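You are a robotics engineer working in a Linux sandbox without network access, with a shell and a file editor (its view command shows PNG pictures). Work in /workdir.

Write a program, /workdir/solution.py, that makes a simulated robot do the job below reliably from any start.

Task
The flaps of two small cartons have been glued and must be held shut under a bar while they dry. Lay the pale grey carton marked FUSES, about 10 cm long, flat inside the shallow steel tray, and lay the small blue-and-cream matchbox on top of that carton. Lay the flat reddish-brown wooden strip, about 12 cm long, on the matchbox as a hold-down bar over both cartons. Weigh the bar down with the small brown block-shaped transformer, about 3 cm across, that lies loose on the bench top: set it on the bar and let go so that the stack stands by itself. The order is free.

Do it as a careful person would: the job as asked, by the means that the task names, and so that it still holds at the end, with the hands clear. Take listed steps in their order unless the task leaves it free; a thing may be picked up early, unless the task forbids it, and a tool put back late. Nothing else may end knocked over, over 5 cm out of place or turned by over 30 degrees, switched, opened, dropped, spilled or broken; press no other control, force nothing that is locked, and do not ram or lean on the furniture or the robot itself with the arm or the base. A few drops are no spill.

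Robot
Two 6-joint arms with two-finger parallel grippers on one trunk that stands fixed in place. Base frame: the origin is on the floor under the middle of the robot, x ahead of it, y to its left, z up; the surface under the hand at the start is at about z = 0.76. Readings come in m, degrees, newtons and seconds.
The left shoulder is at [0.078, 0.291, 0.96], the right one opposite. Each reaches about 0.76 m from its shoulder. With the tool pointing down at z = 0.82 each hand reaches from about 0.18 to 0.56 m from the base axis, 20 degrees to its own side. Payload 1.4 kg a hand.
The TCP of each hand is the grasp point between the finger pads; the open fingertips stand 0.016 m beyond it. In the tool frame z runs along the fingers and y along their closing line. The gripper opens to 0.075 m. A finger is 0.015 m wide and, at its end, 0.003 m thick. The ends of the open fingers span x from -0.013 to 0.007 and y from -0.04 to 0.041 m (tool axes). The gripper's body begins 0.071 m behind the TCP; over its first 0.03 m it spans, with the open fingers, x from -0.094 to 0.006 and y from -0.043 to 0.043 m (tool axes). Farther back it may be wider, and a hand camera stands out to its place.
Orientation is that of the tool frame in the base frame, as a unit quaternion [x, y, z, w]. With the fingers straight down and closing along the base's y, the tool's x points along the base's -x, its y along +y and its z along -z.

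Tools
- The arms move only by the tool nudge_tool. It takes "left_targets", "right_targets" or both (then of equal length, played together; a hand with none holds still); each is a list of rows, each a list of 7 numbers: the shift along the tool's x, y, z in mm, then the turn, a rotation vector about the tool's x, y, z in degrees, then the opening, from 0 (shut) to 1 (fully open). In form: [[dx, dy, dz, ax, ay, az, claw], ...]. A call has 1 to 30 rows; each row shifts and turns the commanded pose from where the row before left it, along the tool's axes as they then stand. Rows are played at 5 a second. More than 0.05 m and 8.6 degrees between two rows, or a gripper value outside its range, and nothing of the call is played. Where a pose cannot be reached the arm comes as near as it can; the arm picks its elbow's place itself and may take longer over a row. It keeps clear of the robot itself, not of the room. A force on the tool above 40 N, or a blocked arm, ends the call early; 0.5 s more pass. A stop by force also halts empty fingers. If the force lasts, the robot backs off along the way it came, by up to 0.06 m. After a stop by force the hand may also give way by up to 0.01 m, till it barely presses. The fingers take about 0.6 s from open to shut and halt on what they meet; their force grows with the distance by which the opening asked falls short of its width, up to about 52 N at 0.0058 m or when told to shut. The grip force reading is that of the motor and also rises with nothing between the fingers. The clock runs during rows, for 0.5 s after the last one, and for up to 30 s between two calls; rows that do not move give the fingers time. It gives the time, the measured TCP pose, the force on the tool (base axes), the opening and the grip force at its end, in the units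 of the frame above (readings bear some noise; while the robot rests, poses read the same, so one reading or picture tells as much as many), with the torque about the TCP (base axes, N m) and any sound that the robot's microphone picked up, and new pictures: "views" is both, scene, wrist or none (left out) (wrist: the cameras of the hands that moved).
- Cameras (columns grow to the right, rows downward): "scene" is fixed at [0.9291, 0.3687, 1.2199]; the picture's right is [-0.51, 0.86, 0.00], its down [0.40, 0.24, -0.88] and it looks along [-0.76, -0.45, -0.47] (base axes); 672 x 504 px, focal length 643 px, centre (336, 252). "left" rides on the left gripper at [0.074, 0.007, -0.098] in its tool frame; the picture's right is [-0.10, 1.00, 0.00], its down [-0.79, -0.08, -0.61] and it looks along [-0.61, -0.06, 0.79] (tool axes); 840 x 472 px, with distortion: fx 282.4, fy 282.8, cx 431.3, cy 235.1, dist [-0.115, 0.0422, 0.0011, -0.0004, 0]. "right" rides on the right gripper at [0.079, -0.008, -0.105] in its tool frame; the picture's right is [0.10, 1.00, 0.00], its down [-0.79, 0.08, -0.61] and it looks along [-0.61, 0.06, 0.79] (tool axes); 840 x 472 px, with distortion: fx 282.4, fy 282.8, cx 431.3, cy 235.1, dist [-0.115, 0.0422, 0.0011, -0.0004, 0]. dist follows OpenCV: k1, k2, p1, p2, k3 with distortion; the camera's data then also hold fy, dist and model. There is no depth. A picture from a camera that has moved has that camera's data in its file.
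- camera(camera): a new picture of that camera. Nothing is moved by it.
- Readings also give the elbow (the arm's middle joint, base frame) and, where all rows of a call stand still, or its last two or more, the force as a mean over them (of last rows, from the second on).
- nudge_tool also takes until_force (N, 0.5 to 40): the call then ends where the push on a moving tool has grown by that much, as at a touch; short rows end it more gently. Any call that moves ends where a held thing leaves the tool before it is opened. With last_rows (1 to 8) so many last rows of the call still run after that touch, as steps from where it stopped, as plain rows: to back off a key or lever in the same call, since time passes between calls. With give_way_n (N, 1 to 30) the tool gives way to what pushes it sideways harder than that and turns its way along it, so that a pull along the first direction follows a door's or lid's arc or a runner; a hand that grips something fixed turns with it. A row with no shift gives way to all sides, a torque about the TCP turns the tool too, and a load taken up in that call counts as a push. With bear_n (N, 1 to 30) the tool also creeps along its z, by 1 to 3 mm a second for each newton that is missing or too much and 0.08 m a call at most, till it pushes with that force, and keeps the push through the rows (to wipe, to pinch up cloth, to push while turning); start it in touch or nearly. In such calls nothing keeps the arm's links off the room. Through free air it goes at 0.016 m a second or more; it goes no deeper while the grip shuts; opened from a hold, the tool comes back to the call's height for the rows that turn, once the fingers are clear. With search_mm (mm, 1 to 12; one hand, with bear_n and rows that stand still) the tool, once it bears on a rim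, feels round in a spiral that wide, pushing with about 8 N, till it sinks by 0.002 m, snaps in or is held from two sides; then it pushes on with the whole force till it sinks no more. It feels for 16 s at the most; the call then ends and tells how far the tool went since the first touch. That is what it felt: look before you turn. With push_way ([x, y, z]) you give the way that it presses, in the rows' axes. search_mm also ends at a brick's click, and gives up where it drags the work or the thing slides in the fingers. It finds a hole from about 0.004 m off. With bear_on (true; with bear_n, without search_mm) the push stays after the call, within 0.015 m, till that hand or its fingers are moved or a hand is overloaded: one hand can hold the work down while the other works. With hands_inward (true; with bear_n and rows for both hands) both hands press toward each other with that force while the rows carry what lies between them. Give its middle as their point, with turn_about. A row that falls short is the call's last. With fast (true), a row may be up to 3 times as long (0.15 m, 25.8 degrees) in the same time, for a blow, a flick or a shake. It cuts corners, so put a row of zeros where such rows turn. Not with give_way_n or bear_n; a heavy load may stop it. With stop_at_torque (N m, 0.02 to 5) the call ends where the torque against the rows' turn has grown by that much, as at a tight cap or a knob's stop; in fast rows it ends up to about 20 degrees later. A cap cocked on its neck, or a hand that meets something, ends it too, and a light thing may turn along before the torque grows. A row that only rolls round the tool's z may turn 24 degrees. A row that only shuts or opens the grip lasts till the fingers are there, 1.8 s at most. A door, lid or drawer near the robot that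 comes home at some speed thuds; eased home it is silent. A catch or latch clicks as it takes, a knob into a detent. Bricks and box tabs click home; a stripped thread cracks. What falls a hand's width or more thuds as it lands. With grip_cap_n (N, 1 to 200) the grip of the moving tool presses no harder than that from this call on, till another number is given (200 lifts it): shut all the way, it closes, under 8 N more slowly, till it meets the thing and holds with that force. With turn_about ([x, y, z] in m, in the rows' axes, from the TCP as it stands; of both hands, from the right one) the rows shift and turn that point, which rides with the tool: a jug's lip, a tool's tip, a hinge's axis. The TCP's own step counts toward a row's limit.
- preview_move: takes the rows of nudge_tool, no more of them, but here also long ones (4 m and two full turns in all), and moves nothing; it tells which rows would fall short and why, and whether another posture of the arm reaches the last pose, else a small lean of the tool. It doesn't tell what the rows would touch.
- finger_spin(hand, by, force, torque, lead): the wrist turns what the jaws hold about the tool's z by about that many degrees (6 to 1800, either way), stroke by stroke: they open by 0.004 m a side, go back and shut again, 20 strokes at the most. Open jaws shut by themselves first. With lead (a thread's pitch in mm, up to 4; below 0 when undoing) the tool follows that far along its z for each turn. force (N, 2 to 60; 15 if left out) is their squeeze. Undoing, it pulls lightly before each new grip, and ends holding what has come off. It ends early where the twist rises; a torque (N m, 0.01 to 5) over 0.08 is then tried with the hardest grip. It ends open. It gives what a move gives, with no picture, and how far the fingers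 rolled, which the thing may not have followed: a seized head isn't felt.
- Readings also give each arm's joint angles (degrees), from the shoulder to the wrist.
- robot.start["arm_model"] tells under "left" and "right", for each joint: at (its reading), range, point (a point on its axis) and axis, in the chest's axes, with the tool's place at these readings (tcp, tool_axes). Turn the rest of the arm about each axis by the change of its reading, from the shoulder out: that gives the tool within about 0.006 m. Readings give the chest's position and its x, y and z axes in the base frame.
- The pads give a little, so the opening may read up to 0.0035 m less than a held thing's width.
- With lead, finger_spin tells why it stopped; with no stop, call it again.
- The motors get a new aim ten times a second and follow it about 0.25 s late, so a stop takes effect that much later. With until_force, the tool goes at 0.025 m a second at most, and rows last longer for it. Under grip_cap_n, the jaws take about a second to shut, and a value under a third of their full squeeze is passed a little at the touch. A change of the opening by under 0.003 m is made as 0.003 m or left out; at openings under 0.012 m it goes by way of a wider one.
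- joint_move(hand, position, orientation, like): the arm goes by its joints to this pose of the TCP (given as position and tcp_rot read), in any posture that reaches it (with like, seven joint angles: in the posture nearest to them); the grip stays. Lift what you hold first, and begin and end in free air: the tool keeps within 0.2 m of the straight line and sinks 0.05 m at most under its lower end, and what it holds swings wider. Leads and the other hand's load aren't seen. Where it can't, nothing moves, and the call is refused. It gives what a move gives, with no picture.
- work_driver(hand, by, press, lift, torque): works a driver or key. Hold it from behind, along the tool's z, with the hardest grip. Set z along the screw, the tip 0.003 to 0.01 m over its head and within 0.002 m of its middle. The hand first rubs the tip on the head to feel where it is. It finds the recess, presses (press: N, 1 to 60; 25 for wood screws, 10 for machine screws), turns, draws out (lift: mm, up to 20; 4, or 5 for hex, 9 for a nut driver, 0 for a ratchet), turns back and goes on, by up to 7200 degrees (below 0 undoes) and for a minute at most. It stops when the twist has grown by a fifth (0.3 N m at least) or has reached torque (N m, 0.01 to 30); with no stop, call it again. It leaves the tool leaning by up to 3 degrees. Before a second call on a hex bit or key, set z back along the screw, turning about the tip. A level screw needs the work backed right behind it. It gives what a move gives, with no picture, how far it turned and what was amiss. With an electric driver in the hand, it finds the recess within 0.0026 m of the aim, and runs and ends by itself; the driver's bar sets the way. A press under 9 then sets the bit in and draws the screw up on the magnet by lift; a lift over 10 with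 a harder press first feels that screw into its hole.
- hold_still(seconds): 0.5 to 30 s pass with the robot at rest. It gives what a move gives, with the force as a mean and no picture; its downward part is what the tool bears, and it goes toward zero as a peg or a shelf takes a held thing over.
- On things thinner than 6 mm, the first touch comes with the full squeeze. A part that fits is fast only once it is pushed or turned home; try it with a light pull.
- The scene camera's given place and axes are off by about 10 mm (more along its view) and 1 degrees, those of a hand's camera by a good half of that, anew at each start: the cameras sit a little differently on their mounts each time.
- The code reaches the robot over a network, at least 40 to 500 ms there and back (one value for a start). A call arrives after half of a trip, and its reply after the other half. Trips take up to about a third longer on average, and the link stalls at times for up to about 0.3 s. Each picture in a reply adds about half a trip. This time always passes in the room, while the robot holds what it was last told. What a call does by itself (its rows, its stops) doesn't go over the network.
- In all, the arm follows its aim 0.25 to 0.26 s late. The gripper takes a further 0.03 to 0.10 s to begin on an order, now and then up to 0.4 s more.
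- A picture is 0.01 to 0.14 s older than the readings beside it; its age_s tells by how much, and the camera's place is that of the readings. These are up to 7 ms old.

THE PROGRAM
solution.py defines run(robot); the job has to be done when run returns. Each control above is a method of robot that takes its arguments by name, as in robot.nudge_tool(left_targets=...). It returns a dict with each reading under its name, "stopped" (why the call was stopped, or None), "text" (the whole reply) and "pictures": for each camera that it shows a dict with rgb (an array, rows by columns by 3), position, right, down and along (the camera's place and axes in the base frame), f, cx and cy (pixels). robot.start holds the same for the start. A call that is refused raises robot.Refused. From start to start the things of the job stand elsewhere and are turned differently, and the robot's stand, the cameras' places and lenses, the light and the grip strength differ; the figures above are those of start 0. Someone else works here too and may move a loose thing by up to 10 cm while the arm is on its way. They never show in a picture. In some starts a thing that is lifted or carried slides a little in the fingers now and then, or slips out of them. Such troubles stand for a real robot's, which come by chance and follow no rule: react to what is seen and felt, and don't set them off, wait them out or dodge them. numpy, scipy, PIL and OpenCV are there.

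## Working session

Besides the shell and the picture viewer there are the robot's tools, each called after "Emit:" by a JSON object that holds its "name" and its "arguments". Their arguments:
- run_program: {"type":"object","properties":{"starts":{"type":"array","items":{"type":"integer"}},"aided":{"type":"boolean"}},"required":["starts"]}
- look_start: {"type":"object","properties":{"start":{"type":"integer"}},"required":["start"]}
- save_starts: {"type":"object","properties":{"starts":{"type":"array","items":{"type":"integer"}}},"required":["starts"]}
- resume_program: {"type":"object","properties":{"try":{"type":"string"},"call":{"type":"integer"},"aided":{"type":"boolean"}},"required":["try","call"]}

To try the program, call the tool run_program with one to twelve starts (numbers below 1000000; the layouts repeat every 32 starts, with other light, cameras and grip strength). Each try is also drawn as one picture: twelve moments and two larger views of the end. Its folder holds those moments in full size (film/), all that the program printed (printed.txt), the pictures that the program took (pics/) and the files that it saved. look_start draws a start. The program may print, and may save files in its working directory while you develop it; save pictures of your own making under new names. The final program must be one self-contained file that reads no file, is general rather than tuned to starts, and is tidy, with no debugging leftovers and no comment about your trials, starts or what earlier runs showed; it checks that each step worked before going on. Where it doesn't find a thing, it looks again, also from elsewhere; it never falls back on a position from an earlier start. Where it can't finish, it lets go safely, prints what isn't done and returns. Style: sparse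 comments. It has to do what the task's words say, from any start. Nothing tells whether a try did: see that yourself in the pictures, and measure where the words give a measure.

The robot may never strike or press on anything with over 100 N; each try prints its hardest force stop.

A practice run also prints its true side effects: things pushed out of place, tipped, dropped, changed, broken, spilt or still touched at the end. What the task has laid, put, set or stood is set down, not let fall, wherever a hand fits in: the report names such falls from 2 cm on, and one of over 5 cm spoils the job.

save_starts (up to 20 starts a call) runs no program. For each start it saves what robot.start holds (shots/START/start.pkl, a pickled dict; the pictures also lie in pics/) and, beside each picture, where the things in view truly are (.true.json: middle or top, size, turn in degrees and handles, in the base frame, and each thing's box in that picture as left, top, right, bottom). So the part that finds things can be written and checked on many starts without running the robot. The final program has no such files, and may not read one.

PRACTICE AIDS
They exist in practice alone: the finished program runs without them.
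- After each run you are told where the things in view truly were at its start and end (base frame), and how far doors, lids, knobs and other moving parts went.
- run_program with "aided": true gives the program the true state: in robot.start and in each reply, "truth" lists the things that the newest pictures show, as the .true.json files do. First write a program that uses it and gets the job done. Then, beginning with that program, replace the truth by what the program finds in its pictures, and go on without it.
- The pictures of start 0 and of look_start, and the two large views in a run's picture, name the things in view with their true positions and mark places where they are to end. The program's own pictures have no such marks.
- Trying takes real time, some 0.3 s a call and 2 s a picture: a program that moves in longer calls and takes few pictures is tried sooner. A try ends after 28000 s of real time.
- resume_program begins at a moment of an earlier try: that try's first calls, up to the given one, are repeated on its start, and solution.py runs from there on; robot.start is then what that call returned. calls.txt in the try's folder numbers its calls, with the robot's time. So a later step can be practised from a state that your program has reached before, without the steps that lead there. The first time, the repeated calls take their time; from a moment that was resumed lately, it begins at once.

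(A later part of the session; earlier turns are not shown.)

```bash
cd /workdir && head -48 runs/019_start66/o.txt | cut -c1-190
```

```text
0s #0 search tray @0
   .0s #0 survey  @0
   .seek tray True [423 45 770] up [0. 0. 1.] on None best 2.11 2.07 2.06 2.03 true [425 64 770] 0
   .seek carton True [277 -74 775] up [0. 0. 1.] on None best 2.39 2.39 2.37 2.36 true [287 -76 775] 0
   .seek matchbox True [352 -42 767] up [0. 0. 1.] on None best 2.44 2.43 2.42 2.29 true [361 -36 767] 0
   .seek strip True [531 183 766] up [0. 0. 1.] on None best 2.17 2.16 2.16 2.15 true [534 187 766] 0
   .seek transformer True [592 91 769] up [ 0. -0.  1.] on None best 1.96 1.95 1.95 1.95 true [594 99 769] 0
9s #5 take carton @2
   plan left lean -5 w 0.06 gap 0.075 cost 1.4
   . 3 s  tray+ 1.43/1.45/1.45 v1.0 carto+ 2.14/2.14 v1.0 strip+ 2.28/2.28 v0.9 match+ 2.37/2.39 v1.0 trans+ 2.02/2.04 v1.0
   . 2 l  carto+ 2.29/2.29 v1.0 tray- 0.89/1.00 v1.0 match+ 1.81/1.82 v0.8 trans+ 1.77/1.80 v1.0
   . 5 s  tray+ 1.39/1.41/1.41 v1.0 carto+ 2.16/2.16 v1.0 strip+ 2.28/2.28 v0.9 match+ 2.37/2.37 v1.0 trans+ 2.00/1.98 v1.0
   . 4 l  carto+ 2.19/2.19 v1.0 tray- 0.88/0.85 v0.9 match+ 1.75/1.76 v0.7
   . 7 s  tray+ 1.39/1.40/1.40 v1.0 carto+ 2.18/2.18 v1.0 strip+ 2.27/2.26 v0.9 match+ 2.34/2.34 v1.0 trans+ 1.97/1.97 v1.0
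   . 6 l  carto+ 2.08/2.08 v1.0 tray- 0.88/0.68 v0.9 match+ 1.88/1.88 v0.7
   .lined [-1 1 -2] [-0.2  0.2  0.3] E [ 3.2 -3.7  0.  -3.2  0.6 -0.9]
   .down 43s #23 True [0 0 -1]
   . 9 s  tray+ 1.41/1.42/1.42 v1.0 carto+ 2.18/2.19 v1.0 strip+ 2.27/2.27 v0.9 match+ 2.29/2.30 v1.0 trans+ 2.02/2.01 v1.0
   . 8 l  carto+ 2.16/2.16 v1.0 tray- 0.64/0.71 v0.8 match+ 1.77/1.78 v0.7
   low [0 0 -1]
   . 10 l  carto+ 2.97/2.96 v0.8
   . 11 s  tray+ 1.41/1.41/1.41 v1.0 carto+ 2.19/2.19 v0.7 strip+ 2.27/2.27 v0.9 match+ 2.30/2.29 v1.0 trans+ 2.03/2.03 v1.0
   . 10 l  tray- 0.89/0.94 v0.9 match+ 1.88/1.89 v0.8
   .  holds [-3 0 15] lean -4.9 gap 0.0596
52s #31 put carton @12
   . 12 l  carto+ 2.30/2.29 v0.8
   . 13 s  tray+ 1.52/1.53 v1.0 carto+ 2.26/2.26 v0.8 strip+ 2.33/2.33 v0.9 match+ 2.40/2.40 v1.0 trans+ 2.04/2.05 v1.0
   . 12 l  tray? 0.84/0.91 v0.4 strip+ 1.99/1.99 v0.4
   .  holds [-3 0 15] lean -5.0 gap 0.0596
   . 14 l  carto+ 2.30/2.30 v0.8
   . 15 s  tray+ 1.45/2.11 v0.6 carto+ 2.25/2.24 v0.8 strip+ 2.32/2.32 v0.9 match+ 2.41/2.41 v1.0 trans+ 2.04/2.03 v1.0
   . 14 l  tray? 0.29/0.72 v0.3 match? 2.21 v0.2 strip+ 1.99/1.99 v0.3 trans+ 1.62/1.64 v0.9
   .  holds [-3 0 15] lean -5.6 gap 0.0596
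   . 16 l  carto+ 2.26/2.26 v0.8
   . 17 s  tray+ 2.07/2.07 v0.6 carto+ 2.16/2.16 v0.8 strip+ 2.31/2.32 v0.9 match+ 2.44/2.44 v1.0 trans+ 2.00/2.00 v1.0
   . 16 l  tray- 0.62/0.61 v0.5 strip+ 1.95/1.96 v0.3 trans+ 1.75/1.76 v0.6
   UPSET 76s #44 the tray is not where it was
76s #44 recover  @18
   . 18 l  carto+ 2.27/2.27 v0.8
   . 19 s  tray+ 1.42/1.54/1.55 v0.7 carto+ 2.24/2.24 v0.8 strip+ 2.32/2.33 v0.9 match+ 2.42/2.41 v1.0 trans+ 2.06/2.05 v1.0
   . 18 l  tray? 0.38/0.68 v0.3 strip+ 2.00/2.02 v0.3 trans+ 2.18/2.22 v0.3
84s #49 put carton @20
   . 20 l  carto+ 2.29/2.28 v0.8
   . 21 s  tray+ 1.51/1.54 v1.0 carto+ 2.26/2.26 v0.8 strip+ 2.33/2.34 v0.9 match+ 2.41/2.41 v1.0 trans+ 2.05/2.02 v1.0
   . 20 l  tray? 0.42/0.62 v0.4 strip+ 1.93/1.94 v0.4
   .  holds [-3 0 14] lean -5.6 gap 0.0596
   . 22 l  carto+ 2.30/2.31 v0.8
   . 23 s  tray+ 2.09/2.09 v0.6 carto+ 2.24/2.25 v0.8 strip+ 2.32/2.32 v0.9 match+ 2.44/2.44 v1.0 trans+ 2.03/2.03 v1.0
```

```bash
cd /workdir; ls; ls runs | tail -20; wc -l src/*.py; cat build.sh
```

```text
build.sh
dev
out
pics
runs
shots
solution.py
src
start0
018_start37
018_start38
018_start39
018_start40
018_start42
018_start43
018_start44
018_start45
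019_start42
019_start46
019_start47
019_start48
019_start49
019_start50
019_start51
019_start64
019_start65
019_start66
019_start67
019_start68
  158 src/a_geom.py
  207 src/b_arm.py
  315 src/c_see.py
  163 src/d_plan.py
  436 src/e_belief.py
  356 src/f_job.py
 1635 total
#!/bin/bash
cd /workdir; : > solution.py
for f in src/*.py; do [ -s solution.py ] && printf '\n\n' >> solution.py; cat $f >> solution.py; done
for h in "$@"; do cat dev/$h.py >> solution.py; done
python -c "import ast;ast.parse(open('solution.py').read())"; wc -l solution.py
```

```bash
cd /workdir; cat src/a_geom.py src/b_arm.py
```

```text
"""Stack the fuse carton, matchbox, wooden strip and transformer in the steel tray."""
import collections
import itertools

import cv2
import numpy as np
from scipy.optimize import least_squares
from scipy.spatial.transform import Rotation

BENCH = 0.76
DEG = np.pi / 180
UP = np.array([0.0, 0.0, 1.0])
SIZES = {"tray": (0.13, 0.09, 0.02), "carton": (0.105, 0.06, 0.03), "matchbox": (0.05, 0.036, 0.014),
         "strip": (0.12, 0.03, 0.012), "transformer": (0.036, 0.026, 0.018)}
STACK = ["tray", "carton", "matchbox", "strip", "transformer"]
TRAY_WALL, TRAY_FLOOR = 0.003, 0.004
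CORE, COIL = (0.0335, 0.026, 0.018), (0.036, 0.0168, 0.0128)


class Upset(Exception):
    """A step did not go as planned."""


class Unfinished(Exception):
    """The job cannot be finished."""


# ---------------------------------------------------------------- geometry

def turn(axis, angle):
    angle = np.asarray(angle, float)
    i, j = (axis + 1) % 3, (axis + 2) % 3
    m = np.zeros(angle.shape + (3, 3))
    m[..., axis, axis] = 1
    m[..., i, i] = m[..., j, j] = np.cos(angle)
    m[..., j, i] = np.sin(angle)
    m[..., i, j] = -np.sin(angle)
    return m


def pose(rot=np.eye(3), pos=np.zeros(3)):
    rot, pos = np.asarray(rot, float), np.asarray(pos, float)
    m = np.zeros(np.broadcast_shapes(rot.shape[:-2], pos.shape[:-1]) + (4, 4))
    m[..., :3, :3], m[..., :3, 3], m[..., 3, 3] = rot, pos, 1
    return m


def inverse(m):
    rot = np.swapaxes(m[..., :3, :3], -1, -2)
    return pose(rot, -(rot @ m[..., :3, 3:])[..., 0])


def carry(m, points):
    return points @ np.swapaxes(m[..., :3, :3], -1, -2) + m[..., None, :3, 3]


def shifted(m, by):
    return pose(m[..., :3, :3], m[..., :3, 3] + by)


def raised(m, height):
    return shifted(m, np.multiply.outer(height, UP))


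def stepped(m, step):
    """Pose m after a shift and a turn (rotation vector) in its own axes."""
    rot = Rotation.from_rotvec(step[..., 3:].reshape(-1, 3)).as_matrix()
    return m @ pose(rot.reshape(*step.shape[:-1], 3, 3), step[..., :3])


def step_between(a, b):
    m = inverse(a) @ b
    return np.r_[m[:3, 3], Rotation.from_matrix(m[:3, :3]).as_rotvec()]


def step_change(m):
    """Turns a small step in some frame into the same step in the frame m, given in that one."""
    back = m[:3, :3].T
    return np.block([[back, back @ np.cross(m[:3, 3], np.eye(3))], [np.zeros((3, 3)), back]])


def unit(v):
    return v / (np.linalg.norm(v, axis=-1, keepdims=True) + 1e-12)


def wrap(angle, period=2 * np.pi):
    return (angle + period / 2) % period - period / 2


def heading(m):
    return np.arctan2(m[..., 1, 0], m[..., 0, 0])


def box_distance(points, where, size):
    q = np.abs((points - where[:3, 3]) @ where[:3, :3]) - np.asarray(size) / 2
    return np.linalg.norm(np.maximum(q, 0), axis=-1) + np.minimum(q.max(-1), 0)


def box_points(size, spacing=0.015):
    axes = [np.linspace(-s / 2, s / 2, max(2, int(s / spacing) + 1)) for s in size]
    return np.stack(np.meshgrid(*axes, indexing="ij"), -1).reshape(-1, 3)


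def behind(points, where, size):
    """Which points a box hides from a camera at the origin."""
    eye = inverse(where)[:3, 3]
    rays = points @ where[:3, :3] + 1e-12
    a, b = ((side * np.asarray(size) / 2 - eye) / rays for side in (-1, 1))
    enter, leave = np.minimum(a, b).max(-1), np.maximum(a, b).min(-1)
    return (enter < leave) & (enter < 1) & (leave > 0)


# ---------------------------------------------------------------- arm and hand

DOWN = np.diag([-1.0, 1.0, -1.0])
UPPER, FORE, FORE_BEND = 0.264, np.hypot(0.245, 0.06), np.arctan2(0.06, 0.245)
SHOULDER_OUT, WRIST_LINK = 0.02, 0.074
WRIST_TO_TCP = np.array([0.044, 0.0, 0.1663])
JOINT_LOW = np.array([-140, -88, 29, -88, -88, -118]) * DEG
JOINT_HIGH = np.array([140, 118, 175, 88, 88, 118]) * DEG
FULL_GAP = 0.075


def tool_axes(yaw, lean):
    """Fingers down, closing across `yaw`, leaning along it."""
    return turn(2, yaw) @ turn(1, -np.asarray(lean)) @ DOWN


def solve_joints(base, tcp):
    """Joint angles for TCP poses, and how far the elbow is from being stretched."""
    w = tcp[..., :3, 3] - tcp[..., :3, :3] @ WRIST_TO_TCP - base
    swing = np.arctan2(w[..., 1], w[..., 0])
    rot = turn(2, -swing) @ tcp[..., :3, :3]
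    pitch = np.arctan2(-rot[..., 2, 2], rot[..., 0, 2])
    side = np.arcsin(np.clip(rot[..., 1, 2], -1, 1))
    u = np.hypot(w[..., 0], w[..., 1]) - SHOULDER_OUT - WRIST_LINK * np.cos(pitch)
    v = w[..., 2] + WRIST_LINK * np.sin(pitch)
    bend = np.arccos(np.clip((u * u + v * v - UPPER ** 2 - FORE ** 2) / (2 * UPPER * FORE), -1, 1))
    lift = np.pi / 2 - np.arctan2(v, u) - np.arctan2(FORE * np.sin(bend), UPPER + FORE * np.cos(bend))
    elbow = bend + FORE_BEND
    rest = np.swapaxes(turn(1, pitch - np.pi / 2) @ turn(0, side) @ DOWN, -1, -2) @ rot
    q = np.stack([swing, lift, elbow, wrap(pitch - lift - elbow + np.pi / 2), side, heading(rest)], -1)
    return q, UPPER + FORE - np.hypot(u, v)


def arm_shape(base, q):
    """TCP poses for joint angles, and the elbow, forearm end and wrist points."""
    swing, lift, elbow, flex, side, roll = np.moveaxis(q, -1, 0)
    plane = turn(2, swing)

    def link(length, from_upright):
        return length * (plane @ turn(1, from_upright))[..., 2]

    a = base + SHOULDER_OUT * plane[..., 0] + link(UPPER, lift)
    b = a + link(FORE, lift + elbow - FORE_BEND)
    c = b + link(WRIST_LINK, lift + elbow + flex)
    rot = plane @ turn(1, lift + elbow + flex - np.pi) @ turn(0, side) @ DOWN @ turn(2, roll)
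    return pose(rot, c + rot @ WRIST_TO_TCP), np.stack([a, b, c], -2)
# Finger outline in the tool frame: z, front x, back x, inner y and outer y beyond the half gap.
FINGER = np.array([
    [16.0, 5.3, -3.0, 0.0, 3.4],
    [6.0, 6.6, -13.9, 0.2, 4.2],
    [-10.0, 5.9, -28.8, 1.1, 7.6],
    [-32.0, 5.9, -48.7, 2.5, 16.9],
    [-54.0, 7.1, -67.4, 3.4, 24.5],
    [-71.0, 7.0, -94.0, 4.0, 27.0]]) / 1000
HAND_BODY = [((0.1, 0.13, 0.03), (-0.043, 0, -0.079)), ((0.09, 0.08, 0.16), (-0.044, 0, -0.17)),
             ((0.11, 0.045, 0.045), (0.052, 0, -0.113))]
PAD = np.array([-0.002, 0.0, 0.009])
SIGHT_LINE = np.linspace([0.0, 0.0, 0.04], [0.077, 0.0, -0.1], 12)
FRICTION = np.array([0.2, 0.8, 0.45, 0.35, 0.3, 0.3]) * DEG
PARKED = np.array([15, -20, 75, 45, 0, 0]) * DEG
TUCKED = np.array([0, -30, 105, 85, 0, 0]) * DEG
GRIP_FORCE, WIPE_FORCE = 25, 7


def finger_points(gap, levels):
    """Corners of both fingers at the given tool z: finger, level, corner, xyz."""
    front, back, inner, outer = (np.interp(-levels, -FINGER[:, 0], FINGER[:, i]) for i in range(1, 5))
    x = np.stack([front, front, back, back], -1)
    y = np.stack([inner, outer, outer, inner], -1) + gap / 2
    z = np.repeat(levels[:, None], 4, 1)
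    return np.stack([np.stack([x, sign * y, z], -1) for sign in (-1, 1)])


def hand_balls(gap):
    """The hand as points with radii, in the tool frame."""
    fingers = finger_points(gap, np.array([16, 8, 0, -10, -20, -32, -44, -56, -71]) / 1000).reshape(-1, 3)
    body = [[x, y, -0.086, 0.018] for x in (-0.008, -0.08) for y in (-0.03, 0.0, 0.03)]
    body += [[-0.044, 0, -0.13, 0.034], [0.04, 0, -0.115, 0.012], [0.085, 0, -0.112, 0.021]]
    return np.vstack([np.c_[fingers, np.zeros(len(fingers))], body])


class Arm:
    """One arm, with the pose it was last told and the pose it reads."""

    def __init__(self, rig, name):
        self.rig, self.name = rig, name
        self.side = 1 if name == "left" else -1
        self.base = np.array([0.06, 0.3 * self.side, 0.96])
        self.told = self.read
        self.claw = min(1.0, self.gap / FULL_GAP)
        self.error, self.parked = np.eye(4), False

    @property
    def read(self):
        state = self.rig.state
        return pose(Rotation.from_quat(state[self.name + "_tcp_rot"]).as_matrix(), state[self.name + "_position"])

    @property
    def gap(self):
        return self.rig.state[self.name + "_finger_gap"]

    def joints(self, tcp):
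        return solve_joints(self.base, tcp)[0]

    def tcp(self, q):
        return arm_shape(self.base, q)[0]

    def margins(self, tcp):
        q, slack = solve_joints(self.base, tcp)
        return slack, np.minimum(q - JOINT_LOW, JOINT_HIGH - q).min(-1)

    def within_reach(self, tcp, stiff=0.05):
        """The nearest pose that the joints allow; `stiff` is the shift in m that is as bad as a radian of turn."""
        q = self.joints(tcp)
        low, high = JOINT_LOW + 1.5 * DEG, JOINT_HIGH - 1.5 * DEG
        if np.all((q > low) & (q < high)):
            return tcp
        weights = np.repeat([1, stiff], 3) * 1000
        fit = least_squares(lambda q: step_between(tcp, self.tcp(q)) * weights,
                            np.clip(q, low + 1e-3, high - 1e-3), bounds=(low, high), max_nfev=25)
        return self.tcp(fit.x)

    def above(self, tcp, height):
        return self.within_reach(raised(tcp, height), 0.2)

    def line(self, start, end, step=0.024, angle=6.5 * DEG):
        """Poses from start to end, evenly spaced in the joints."""
        q0, q1 = self.joints(start), self.joints(end)
        for n in range(1 + int(np.abs(q1 - q0).max() / angle), 120):
            path = self.tcp(q0 + np.linspace(0, 1, n + 1)[:, None] * (q1 - q0))
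            moves = inverse(path[:-1]) @ path[1:]
            if (np.linalg.norm(moves[:, :3, 3], axis=1).max() <= step
                    and Rotation.from_matrix(moves[:, :3, :3]).magnitude().max() <= angle):
                break
        return list(path[1:])

    def play(self, path, **options):
        """Send the poses as rows."""
        for first in range(0, len(path), 30):
            rows, last = [], self.told
            for target in path[first:first + 30]:
                step = step_between(last, target)
                rows.append([*map(float, step[:3] * 1000), *map(float, step[3:] / DEG), float(self.claw)])
                last = target
            reply = self.rig.call("nudge_tool", **{self.name + "_targets": rows}, **options)
            trouble = reply["stopped"] or ("out of reach" in reply["text"] and "out of reach")
            self.told = self.read if trouble else last
            if trouble:
                raise Upset(f"the {self.name} arm stopped: {trouble}")

    def go(self, *stations, step=0.024):
        """Move through the stations and come to rest near the last."""
        self.parked = False
        path, last = [], self.told
        for station in stations:
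            path += self.line(last, station, step)
            last = station
        self.play(path + [last])

    def arrive(self, target, stations=(), again=False):
        """Come to the target with every joint turning the way it will turn on a further descent.

        The joints' friction then leaves the same lag each time, and a second arrival takes it out.
        """
        self.parked = False
        goal = self.joints(target)
        way = np.where(goal - self.joints(raised(target, 0.004)) < -1e-6, -1.0, 1.0)
        lead = self.joints(self.told) - self.joints(self.read) if again else way * FRICTION
        lead = np.clip(lead, -2 * FRICTION, 2 * FRICTION)
        above = self.joints(self.above(target, 0.006))
        end, via = (self.tcp(np.clip(q, JOINT_LOW, JOINT_HIGH))
                    for q in (goal + lead, above - way * FRICTION * [1.5, 1, 1, 1, 1.5, 1.5]))
        path, last = [], self.told
        for station in (*stations, via):
            path += self.line(last, station)
            last = station
        self.play(path + [via] + self.line(via, end, 0.003) + [end])

    def descend(self, target):
        """Sink straight to the target; False if something stopped the hand first."""
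        usual = np.abs(target[2, 3] - self.tcp(self.joints(target) + np.diag(FRICTION))[:, 2, 3]).sum()
        least_lag = (self.read - self.told)[2, 3]
        for _ in range(40):
            height = (self.read - target)[2, 3]
            if height < 0.0007:
                return True
            drop = min(np.clip(height - 0.004, 0.003, 0.008), max(height, 0.0015))
            aside = np.clip(0.5 * (target - self.read)[:2, 3], -drop / 3, drop / 3)
            end = shifted(self.told, [*aside, -drop])
            self.play(self.line(self.told, end, 0.002) + [end])
            left, lag = (self.read - target)[2, 3], (self.read - self.told)[2, 3]
            least_lag = min(lag, least_lag + 0.0005)
            pressing = left < 0.003 or lag > (least_lag + 0.003 if left < 0.005 else usual + 0.007)
            if height - left < 0.4 * drop and pressing:
                break
        return False

    def wipe(self, way):
        """Move along a level way, bearing down lightly."""
        path = [shifted(self.told, share * way) for share in np.r_[np.zeros(5), np.linspace(0, 1, 22)]]
        self.play(path, bear_n=WIPE_FORCE, push_way=[*map(float, -self.told[2, :3])])
        self.told = self.read

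    def anchor(self):
        """Tell the arm in absolute terms to be where it is; rows that were cut short leave its aim unknown."""
        read, state = self.read, self.rig.state
        try:
            self.rig.call("joint_move", hand=self.name, position=state[self.name + "_position"],
                          orientation=state[self.name + "_tcp_rot"], like=state[self.name + "_joint angles"])
        except self.rig.robot.Refused:
            return
        self.told = read

    def relax(self):
        """Drop the lead, so that the arm stays put and presses on nothing."""
        self.play(self.line(self.told, self.read, 0.008))

    def set_gap(self, gap, rows=1, **options):
        self.claw = float(np.clip(gap / FULL_GAP, 0, 1))
        self.play([self.told] * rows, **options)

    def park(self):
        """Fold the arm up high, out of the other arm's way and the cameras' view."""
        if self.parked:
            return
        q = self.joints(self.read)
        inward = PARKED * [-self.side, 1, 1, 1, 1, 1]
        stations = []
        if self.read[2, 3] < 0.94:
            stations.append(self.above(self.read, 0.94 - self.read[2, 3]))
        if -self.side * q[0] < PARKED[0]:
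            stations.append(self.tcp(np.r_[q[0], TUCKED[1:]]))
        self.go(*stations, self.tcp(np.r_[q[0], inward[1:]]), self.tcp(inward), step=0.04)
        if np.linalg.norm((self.read - self.told)[:3, 3]) > 0.05:
            raise Upset(f"the {self.name} arm did not get out of the way")
        self.parked = True


class Rig:
    """The robot with its newest readings."""

    def __init__(self, robot):
        self.robot = robot
        self.state = dict(robot.start)
        self.arms = [Arm(self, "left"), Arm(self, "right")]

    def call(self, control, **arguments):
        reply = getattr(self.robot, control)(**arguments)
        self.state.update(reply)
        return reply

    def picture(self, camera):
        return self.call("camera", camera=camera)["pictures"][camera]
```

```bash
cd /workdir; cat src/c_see.py
```

```text
# ---------------------------------------------------------------- pictures

# Colours as log brightness, pinkness and yellowness, all against the bench: share, mean, spread.
COLOURS = {
    "tray": [
        (0.090, -0.79, -0.002, -0.03, 0.31, 0.012, 0.067), (0.034, -0.13, -0.011, -0.14, 0.26, 0.008, 0.036),
        (0.029, -0.79, 0.030, -0.15, 0.46, 0.031, 0.073)],
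    "carton": [
        (0.104, 0.09, 0.041, -0.19, 0.25, 0.013, 0.056), (0.051, -0.65, 0.057, -0.14, 0.33, 0.022, 0.067)],
    "matchbox": [
        (0.031, 0.27, -0.024, -0.11, 0.19, 0.009, 0.025), (0.040, -1.01, 0.222, 0.11, 0.29, 0.057, 0.109),
        (0.059, 0.02, -0.134, -0.32, 0.27, 0.034, 0.066), (0.025, -0.30, -0.006, 0.05, 0.44, 0.023, 0.103)],
    "strip": [
        (0.030, -0.71, 0.091, 0.38, 0.25, 0.024, 0.089), (0.141, -0.01, 0.085, 0.21, 0.25, 0.024, 0.070)],
    "transformer": [
        (0.007, -1.56, 0.013, 0.19, 0.23, 0.017, 0.097), (0.026, -0.99, 0.115, 0.25, 0.31, 0.039, 0.112),
        (0.096, -0.66, 0.027, -0.03, 0.31, 0.014, 0.062)],
    "bench": [
        (0.092, -0.13, 0.005, 0.03, 0.17, 0.007, 0.035), (0.084, 0.10, -0.002, -0.01, 0.13, 0.006, 0.028)],
    "other": [
        (0.053, -0.78, 0.005, -0.02, 0.72, 0.019, 0.141), (0.008, -0.51, -0.068, 0.37, 0.61, 0.115, 0.375)]}
GRAIN = np.array([0.16, 0.016, 0.05], np.float32)
WORK_MIDDLE = np.array([0.5, -0.08, BENCH])


def blur(image, sigma):
    return cv2.GaussianBlur(image, (0, 0), sigma)


def look_up(image, pixels):
    flat = pixels.reshape(-1, 2).astype(np.float32)
    rows = np.resize(flat, (len(flat) // 1024 + 1, 1024, 2))
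    values = cv2.remap(image, rows, None, cv2.INTER_LINEAR).reshape(rows.size // 2, -1)
    return values[:len(flat)].reshape(*pixels.shape[:-1], values.shape[1])


class View:
    """A picture with its lens and the maps that things are matched against."""

    def __init__(self, picture):
        self.stated = pose(np.array([picture["right"], picture["down"], picture["along"]]).T, picture["position"])
        self.focal = np.array([picture["f"], picture.get("fy", picture["f"])], np.float32)
        self.centre = np.array([picture["cx"], picture["cy"]], np.float32)
        self.bend = [float(k) for k in picture.get("dist", np.zeros(4))[:4]]
        r, g, b = np.moveaxis(np.log(np.asarray(picture["rgb"], np.float32)[..., :3] + 6), -1, 0)
        yellow = (r + g) / 2 - b
        self.colour = np.dstack([(r + g + b) / 3, blur(r - g - 0.44 * yellow, 0.8), blur(yellow, 0.8)])
        self.free = np.ones(r.shape, np.float32)
        self.shares = self.ridges = None

    def project(self, points):
        """Pixels of points given in the camera's frame."""
        depth = np.maximum(points[..., 2], 0.01)
        x, y = points[..., 0] / depth, points[..., 1] / depth
        k1, k2, p1, p2 = self.bend
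        r = np.minimum(x * x + y * y, 4)
        k = 1 + r * (k1 + k2 * r) + 2 * (p1 * y + p2 * x)
        return np.stack([x * k + p2 * r, y * k + p1 * r], -1) * self.focal + self.centre

    def cover(self, points, margin, mask=None):
        """Blank out the convex body with these corners."""
        mask = self.free if mask is None else mask
        a, b = np.triu_indices(len(points), 1)
        between = points[a] + np.linspace(0, 1, 4)[:, None, None] * (points[b] - points[a])
        hull = cv2.convexHull(self.project(between.reshape(-1, 3)).round().astype(np.int32))
        cv2.fillConvexPoly(mask, hull, 0)
        cv2.polylines(mask, [hull], True, 0, int(2 * margin + 1))

    def bench_colour(self, camera):
        """The commonest colour where the bench should be, and the share of the picture that has it."""
        rows, columns = np.mgrid[4:self.free.shape[0]:8, 4:self.free.shape[1]:8].reshape(2, -1)
        rays = np.c_[(np.c_[columns, rows] - self.centre) / self.focal, np.ones(len(rows))] @ camera[:3, :3].T
        spots = camera[:3, 3] + rays * ((BENCH - camera[2, 3]) / np.minimum(rays[:, 2], -1e-3))[:, None]
        on = (np.linalg.norm(spots - WORK_MIDDLE, axis=1) < 0.3) & (self.free[rows, columns] > 0)
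        colours = self.colour[rows, columns][on]
        colours = colours[colours[:, 0] > 4.1]
        if len(colours) < 50:
            return np.array([4.7, 0.03, 0.33], np.float32), 0.0
        near = np.exp(-0.5 * (((colours[::len(colours) // 60 + 1, None] - colours) / GRAIN) ** 2).sum(-1))
        weights = near[near.sum(1).argmax()]
        for _ in range(6):
            middle = weights @ colours / weights.sum()
            weights = np.exp(-0.5 * (((colours - middle) / (GRAIN * [2, 1, 1])) ** 2).sum(-1))
        return middle.astype(np.float32), weights.sum() / len(rows)

    def interpret(self, bench):
        """Work out each pixel's chance of being each thing, and the way its edge runs."""
        colour = blur(self.colour, 0.8) - bench
        likely = {}
        for name, blobs in COLOURS.items():
            likely[name] = 1e-12
            for share, *rest in blobs:
                mean, spread = np.float32(rest[:3]), np.float32(rest[3:])
                off = ((colour - mean) / spread) ** 2 @ np.ones(3, np.float32)
                likely[name] = likely[name] + np.float32(share / spread.prod()) * np.exp(-0.5 * np.minimum(off, 60))
        total = sum(likely.values())
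        self.shares = {name: value / total for name, value in likely.items()}
        dx, dy = (cv2.Sobel(colour / GRAIN, -1, *order, scale=1 / 8) for order in ((1, 0), (0, 1)))
        xx, yy, xy = (blur((a * b) @ np.ones(3, np.float32), 1.0) for a, b in ((dx, dx), (dy, dy), (dx, dy)))
        self.ridges = np.dstack([xx - yy, 2 * xy]) / (xx + yy + 0.25)[..., None]


def rails(rings, count, trim=0.0):
    """Samples along the lengthwise edges of a loft: point, half a step along, and both faces' normals."""
    along, across = np.diff(rings, axis=0), np.roll(rings, -1, 1) - rings
    normals = unit(np.cross(across[:-1] + across[1:], along + np.roll(along, -1, 1)))
    outward = rings + across / 2 - rings.mean(1, keepdims=True)
    normals *= np.sign((normals * outward[1:]).sum(-1, keepdims=True))
    shares = trim + (1 - 2 * trim) * (np.arange(count) + 0.5)[:, None, None, None] / count
    parts = np.broadcast_arrays(rings[:-1] + shares * along, along * (0.5 - trim) / count,
                                normals, np.roll(normals, 1, 1))
    return np.stack(parts, -2).reshape(-1, 4, 3)


def box_edges(size, spacing, corner):
    edges = []
    for axis, length in enumerate(size):
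        rings = np.array([[[end, -1, -1], [end, 1, -1], [end, 1, 1], [end, -1, 1]] for end in (-1, 1)])
        trim = min(corner / length, 0.2)
        edges.append(rails(np.roll(rings, axis, -1) * np.array(size) / 2, max(1, round(length / spacing)), trim))
    return np.concatenate(edges)


def rim_edges(spacing):
    """The tray's rim, as a blade along the top of each wall."""
    size = np.array(SIZES["tray"]) - TRAY_WALL
    edges = box_edges(size, spacing, 0.011)
    edges = edges[edges[:, 0, 2] > 0.49 * size[2]]
    side = edges[:, 2] + edges[:, 3] - UP
    edges[:, 2], edges[:, 3] = 0.02 * UP + side, 0.02 * UP - side
    return edges


def transformer_edges(spacing):
    """The transformer's core, and the coil that shows at both its ends."""
    coil = box_edges(COIL, spacing, 0.001)
    coil = coil[np.abs(coil[:, 0, 0]) > 0.49 * COIL[0]]
    coil[:, 2] = coil[:, 3] = np.sign(coil[:, 0]) * [1, 0, 0]
    return np.concatenate([box_edges(CORE, spacing, 0.002), coil])


def finger_edges(gap):
    return np.concatenate([rails(rings, 3) for rings in finger_points(gap, np.array([14, 6, -10, -32, -50]) / 1000)])


def facing(normals, points):
    """Cosines between the normals and the way to the camera."""
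    return -(normals * unit(points)).sum(-1)


def edge_lines(view, edges, where, rounding=0.0):
    """The edges in view: their picks, pixels, half steps, outward normals, and pixels per step of the pose."""
    points = carry(where, edges[:, 0])
    along, first, second = np.moveaxis(edges[:, 1:] @ where[:3, :3].T, 1, 0)
    most, least = np.sort([facing(first, points), facing(second, points)], 0)[::-1]
    outward = unit(np.cross(along, points))
    outward *= np.sign((outward * (first + second)).sum(-1, keepdims=True))
    rim = least < 0.06
    points = points + rounding * (np.where(rim[:, None], outward, unit(first + second)) - first - second)
    pixels = view.project(points)
    steps = view.project(points + along) - pixels
    normals = unit(steps[:, ::-1] * [1, -1])
    normals *= np.sign((normals * (view.project(points + 0.001 * outward) - pixels)).sum(-1, keepdims=True))
    pull = np.stack([(normals * (view.project(points + 1e-4 * axis) - pixels)).sum(-1) / 1e-4
                     for axis in where[:3, :3].T], -1)
    shown = (most > 0.06) & (points[:, 2] > 0.03) & (np.linalg.norm(steps, axis=1) > 1.0)
    return shown, rim, points, pixels, steps, normals, np.c_[pull, np.cross(edges[:, 0], pull)]


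def edge_strength(view, pixels, steps, normals, reach, bright_line):
    """How strong an edge is at each half pixel to either side of where it is expected."""
    offsets = np.arange(-reach - 2, reach + 2.1, 0.5)
    grid = (pixels[:, None, None] + offsets[:, None, None] * normals[:, None, None]
            + np.linspace(-0.85, 0.85, 7)[:, None] * steps[:, None, None])
    profile = look_up(view.colour, grid).mean(2) / GRAIN
    step = (profile[:, 6:-2] - profile[:, 2:-6]) / 2
    line = profile[:, 4:-4, 0] - np.maximum(profile[:, 8:, 0], profile[:, :-8, 0])
    strength = np.linalg.norm(step, axis=-1) + bright_line[:, None] * np.maximum(line, 0)
    return offsets[4:-4], strength, step[..., 0]


def nearest_peaks(offsets, strength, expected, width):
    """Per edge the offset and strength of the peak that best suits the expected offset."""
    left, middle, right = strength[:, :-2], strength[:, 1:-1], strength[:, 2:]
    places = offsets[1:-1] + 0.25 * (right - left) / np.maximum(2 * middle - left - right, 1e-6)
    merit = np.where((middle > left) & (middle >= right), middle, 0)
    best = (merit * np.exp(-0.5 * np.minimum(((places - expected[:, None]) / width) ** 2, 60))).argmax(1)
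    rows = np.arange(len(best))
    return np.clip(places[rows, best], offsets[0], offsets[-1]), merit[rows, best]


def fit_edges(view, edges, where, expected, spread, usable, rounding=0.0, bright_line=False, dark=False):
    """Draw a pose onto the picture's edges. Returns it, what the edges tell of it, and how many agree."""
    precision = np.linalg.inv(spread)
    bright_line = np.broadcast_to(bright_line, len(edges))
    for width in (2.5, 1.5, 1.0):
        shown, rim, points, pixels, steps, normals, slope = edge_lines(view, edges, where, rounding)
        pick = shown & usable(points) & (look_up(view.free, pixels)[:, 0] > 0.9)
        if pick.sum() < 3:
            return where, np.zeros((6, 6)), np.zeros(6), 0.0
        offsets, strength, rise = edge_strength(view, pixels[pick], steps[pick], normals[pick],
                                                round(2.4 * width) + 1, bright_line[pick])
        if dark:
            strength = np.where(rim[pick, None], np.maximum(rise, 0), np.abs(rise))
        slope, length = slope[pick], np.minimum(np.linalg.norm(steps[pick], axis=1) / 6, 1)
        drift, step = step_between(expected, where), np.zeros(6)
        for _ in range(4):
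            found, merit = nearest_peaks(offsets, strength, slope @ step, width)
            agree = merit ** 2 / (merit ** 2 + 0.25) / (1 + ((found - slope @ step) / (0.8 * width)) ** 2)
            weighted = slope.T * agree * length
            step = np.linalg.solve(precision + weighted @ slope, weighted @ found - precision @ drift)
        where = stepped(where, step)
    return where, weighted @ slope, weighted @ (found - slope @ step), agree @ length / length.sum()


def best_pose(rate, where, spread, chance, tries=1200):
    """The best rated pose, or set of poses, among those that the spread allows."""
    lever = np.resize(np.repeat([1, 0.05], 3), len(spread))
    sizes, ways = np.linalg.eigh(spread * np.outer(lever, lever))
    root = (ways * np.sqrt(np.abs(sizes)))[:, -9:].T / lever
    draws = 1.3 * chance.standard_normal((tries, len(root)))
    draws[0] = 0
    for scatter in (0.5, 0.3, 0.15, 0.08, 0.0):
        poses = stepped(where, (draws @ root).reshape(-1, *where.shape[:-2], 6))
        order = np.argsort(0.006 * (draws ** 2).sum(1) - rate(poses))[:16]
        draws = np.r_[draws[order], np.repeat(draws[order], 16, 0) + chance.normal(0, scatter, (256, len(root)))]
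    return poses[order[0]]


class Shape:
    """A thing as samples on its edges and faces."""

    def __init__(self, name):
        self.name, size = name, np.array(SIZES[name])
        self.rounding = {"strip": 0.002, "tray": 0.001}.get(name, 0.0005)
        self.rough = box_edges(size, max(size[0] / 5, 0.012), 0.011 if name == "tray" else 0.002)
        self.fine = box_edges(size, 0.011, 0.002)
        self.bright_line = name == "tray"
        if name == "tray":
            self.rough, self.fine = self.rough[self.rough[:, 0, 2] > 0.49 * size[2]], rim_edges(0.011)
        elif name == "transformer":
            self.rough, self.fine = transformer_edges(0.012), transformer_edges(0.009)
        spots = []
        for axis, side in itertools.product(range(3), (-1, 1)):
            grid = np.unique(box_points(size * np.where(np.arange(3) == axis, 0, 0.72), size[0] / 5), axis=0)
            normal = side * np.eye(3)[axis]
            spots += [(p + normal * size / 2, normal * size.prod() / size[axis] / len(grid)) for p in grid]
        self.spots = np.array(spots)

    def rater(self, view, edges=slice(None), spots=slice(None)):
        """A function that rates poses in the camera's frame by colour inside and outside, and by edges."""
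        own = np.dstack([view.shares[self.name], np.ones_like(view.free)]) * view.free[..., None]
        ridges = np.dstack([view.ridges, np.ones_like(view.free)]) * view.free[..., None]
        edges, spots = self.rough[edges].astype(np.float32), self.spots[spots].astype(np.float32)

        def mean(values, weights):
            total = (values * weights[..., None]).sum(1)
            return total[:, 0] / (total[:, 1] + 0.1 * weights.sum(1) + 1e-9)

        def rate(poses):
            poses = poses.astype(np.float32)
            eye = inverse(poses)[:, None, :3, 3].astype(np.float32)
            pixels = view.project(carry(poses, edges[:, 0]))
            steps = view.project(carry(poses, edges[:, 0] + edges[:, 1])) - pixels
            length = np.hypot(steps[..., 0], steps[..., 1]) + 1e-6
            normals = steps[..., ::-1] * np.float32([1, -1]) / length[..., None]
            normals *= np.sign((normals * (pixels - view.project(poses[:, None, :3, 3]))).sum(-1, keepdims=True))
            first, second = (((eye - edges[:, 0]) * edges[:, k]).sum(-1) > 0 for k in (2, 3))
            nx, ny = np.moveaxis(normals, -1, 0)
            cos, sin, free = np.moveaxis(look_up(ridges, pixels), -1, 0)
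            edge = mean(np.stack([cos * (nx * nx - ny * ny) + 2 * sin * nx * ny, free], -1), length * (first | second))
            margin = np.maximum(2.5, 0.002 * view.focal[0] / poses[:, 2, 3])[:, None, None]
            within, outside = (mean(look_up(own, pixels + side * margin * normals), length * (first ^ second))
                               for side in (-1, 1))
            area = np.maximum((unit(eye - spots[:, 0]) * spots[:, 1]).sum(-1), 0)
            inside = mean(look_up(own, view.project(carry(poses, spots[:, 0]))), area)
            return 0.5 * inside + 0.7 * within - 0.9 * outside + 0.8 * edge

        return rate


class Skin:
    """The pattern on a thing's faces as one picture showed it, to know the thing's pose again by."""

    def __init__(self, view, name, where):
        self.frame, size, eye = view.frame, np.array(SIZES[name]), inverse(where)[:3, 3]
        normals = np.diag(np.sign(eye))
        grids = [np.unique(box_points((size - 0.004) * (normal == 0), size.sum() / 55), axis=0) + normal * size / 2
                 for normal in normals]
        face = np.repeat(range(3), [len(grid) for grid in grids])
        points = np.concatenate(grids)
        seen = look_up(self.pattern(view), view.project(carry(where, points)))
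        weights = seen[:, 3] * (unit(eye - points) * normals[face]).sum(1)
        keep = weights > 0.2
        self.points, self.colours, self.weights = points[keep].astype(np.float32), seen[keep, :3], weights[keep]
        self.faces = np.eye(3, dtype=np.float32)[face[keep]]

    @staticmethod
    def pattern(view):
        return np.dstack([blur(view.colour, 1.5) / GRAIN, view.free])

    def rater(self, view):
        """A function that tells how well the pattern correlates with the picture at given poses."""
        pattern, noise = self.pattern(view), 0.3 * self.weights.sum() + 1e-9

        def rate(poses):
            seen = look_up(pattern, view.project(carry(poses.astype(np.float32), self.points)))
            weights = (seen[..., 3] * self.weights).astype(np.float32)[..., None]
            shares = np.swapaxes(weights * self.faces, 1, 2)
            shares /= shares.sum(2, keepdims=True) + 1e-6
            a, b = (colours - self.faces @ (shares @ colours) for colours in (seen[..., :3], self.colours))
            aa, bb, ab = ((weights * p * q).sum((1, 2)) for p, q in ((a, a), (b, b), (a, b)))
            return ab / np.sqrt((aa + noise) * (bb + noise))

        return rate
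```

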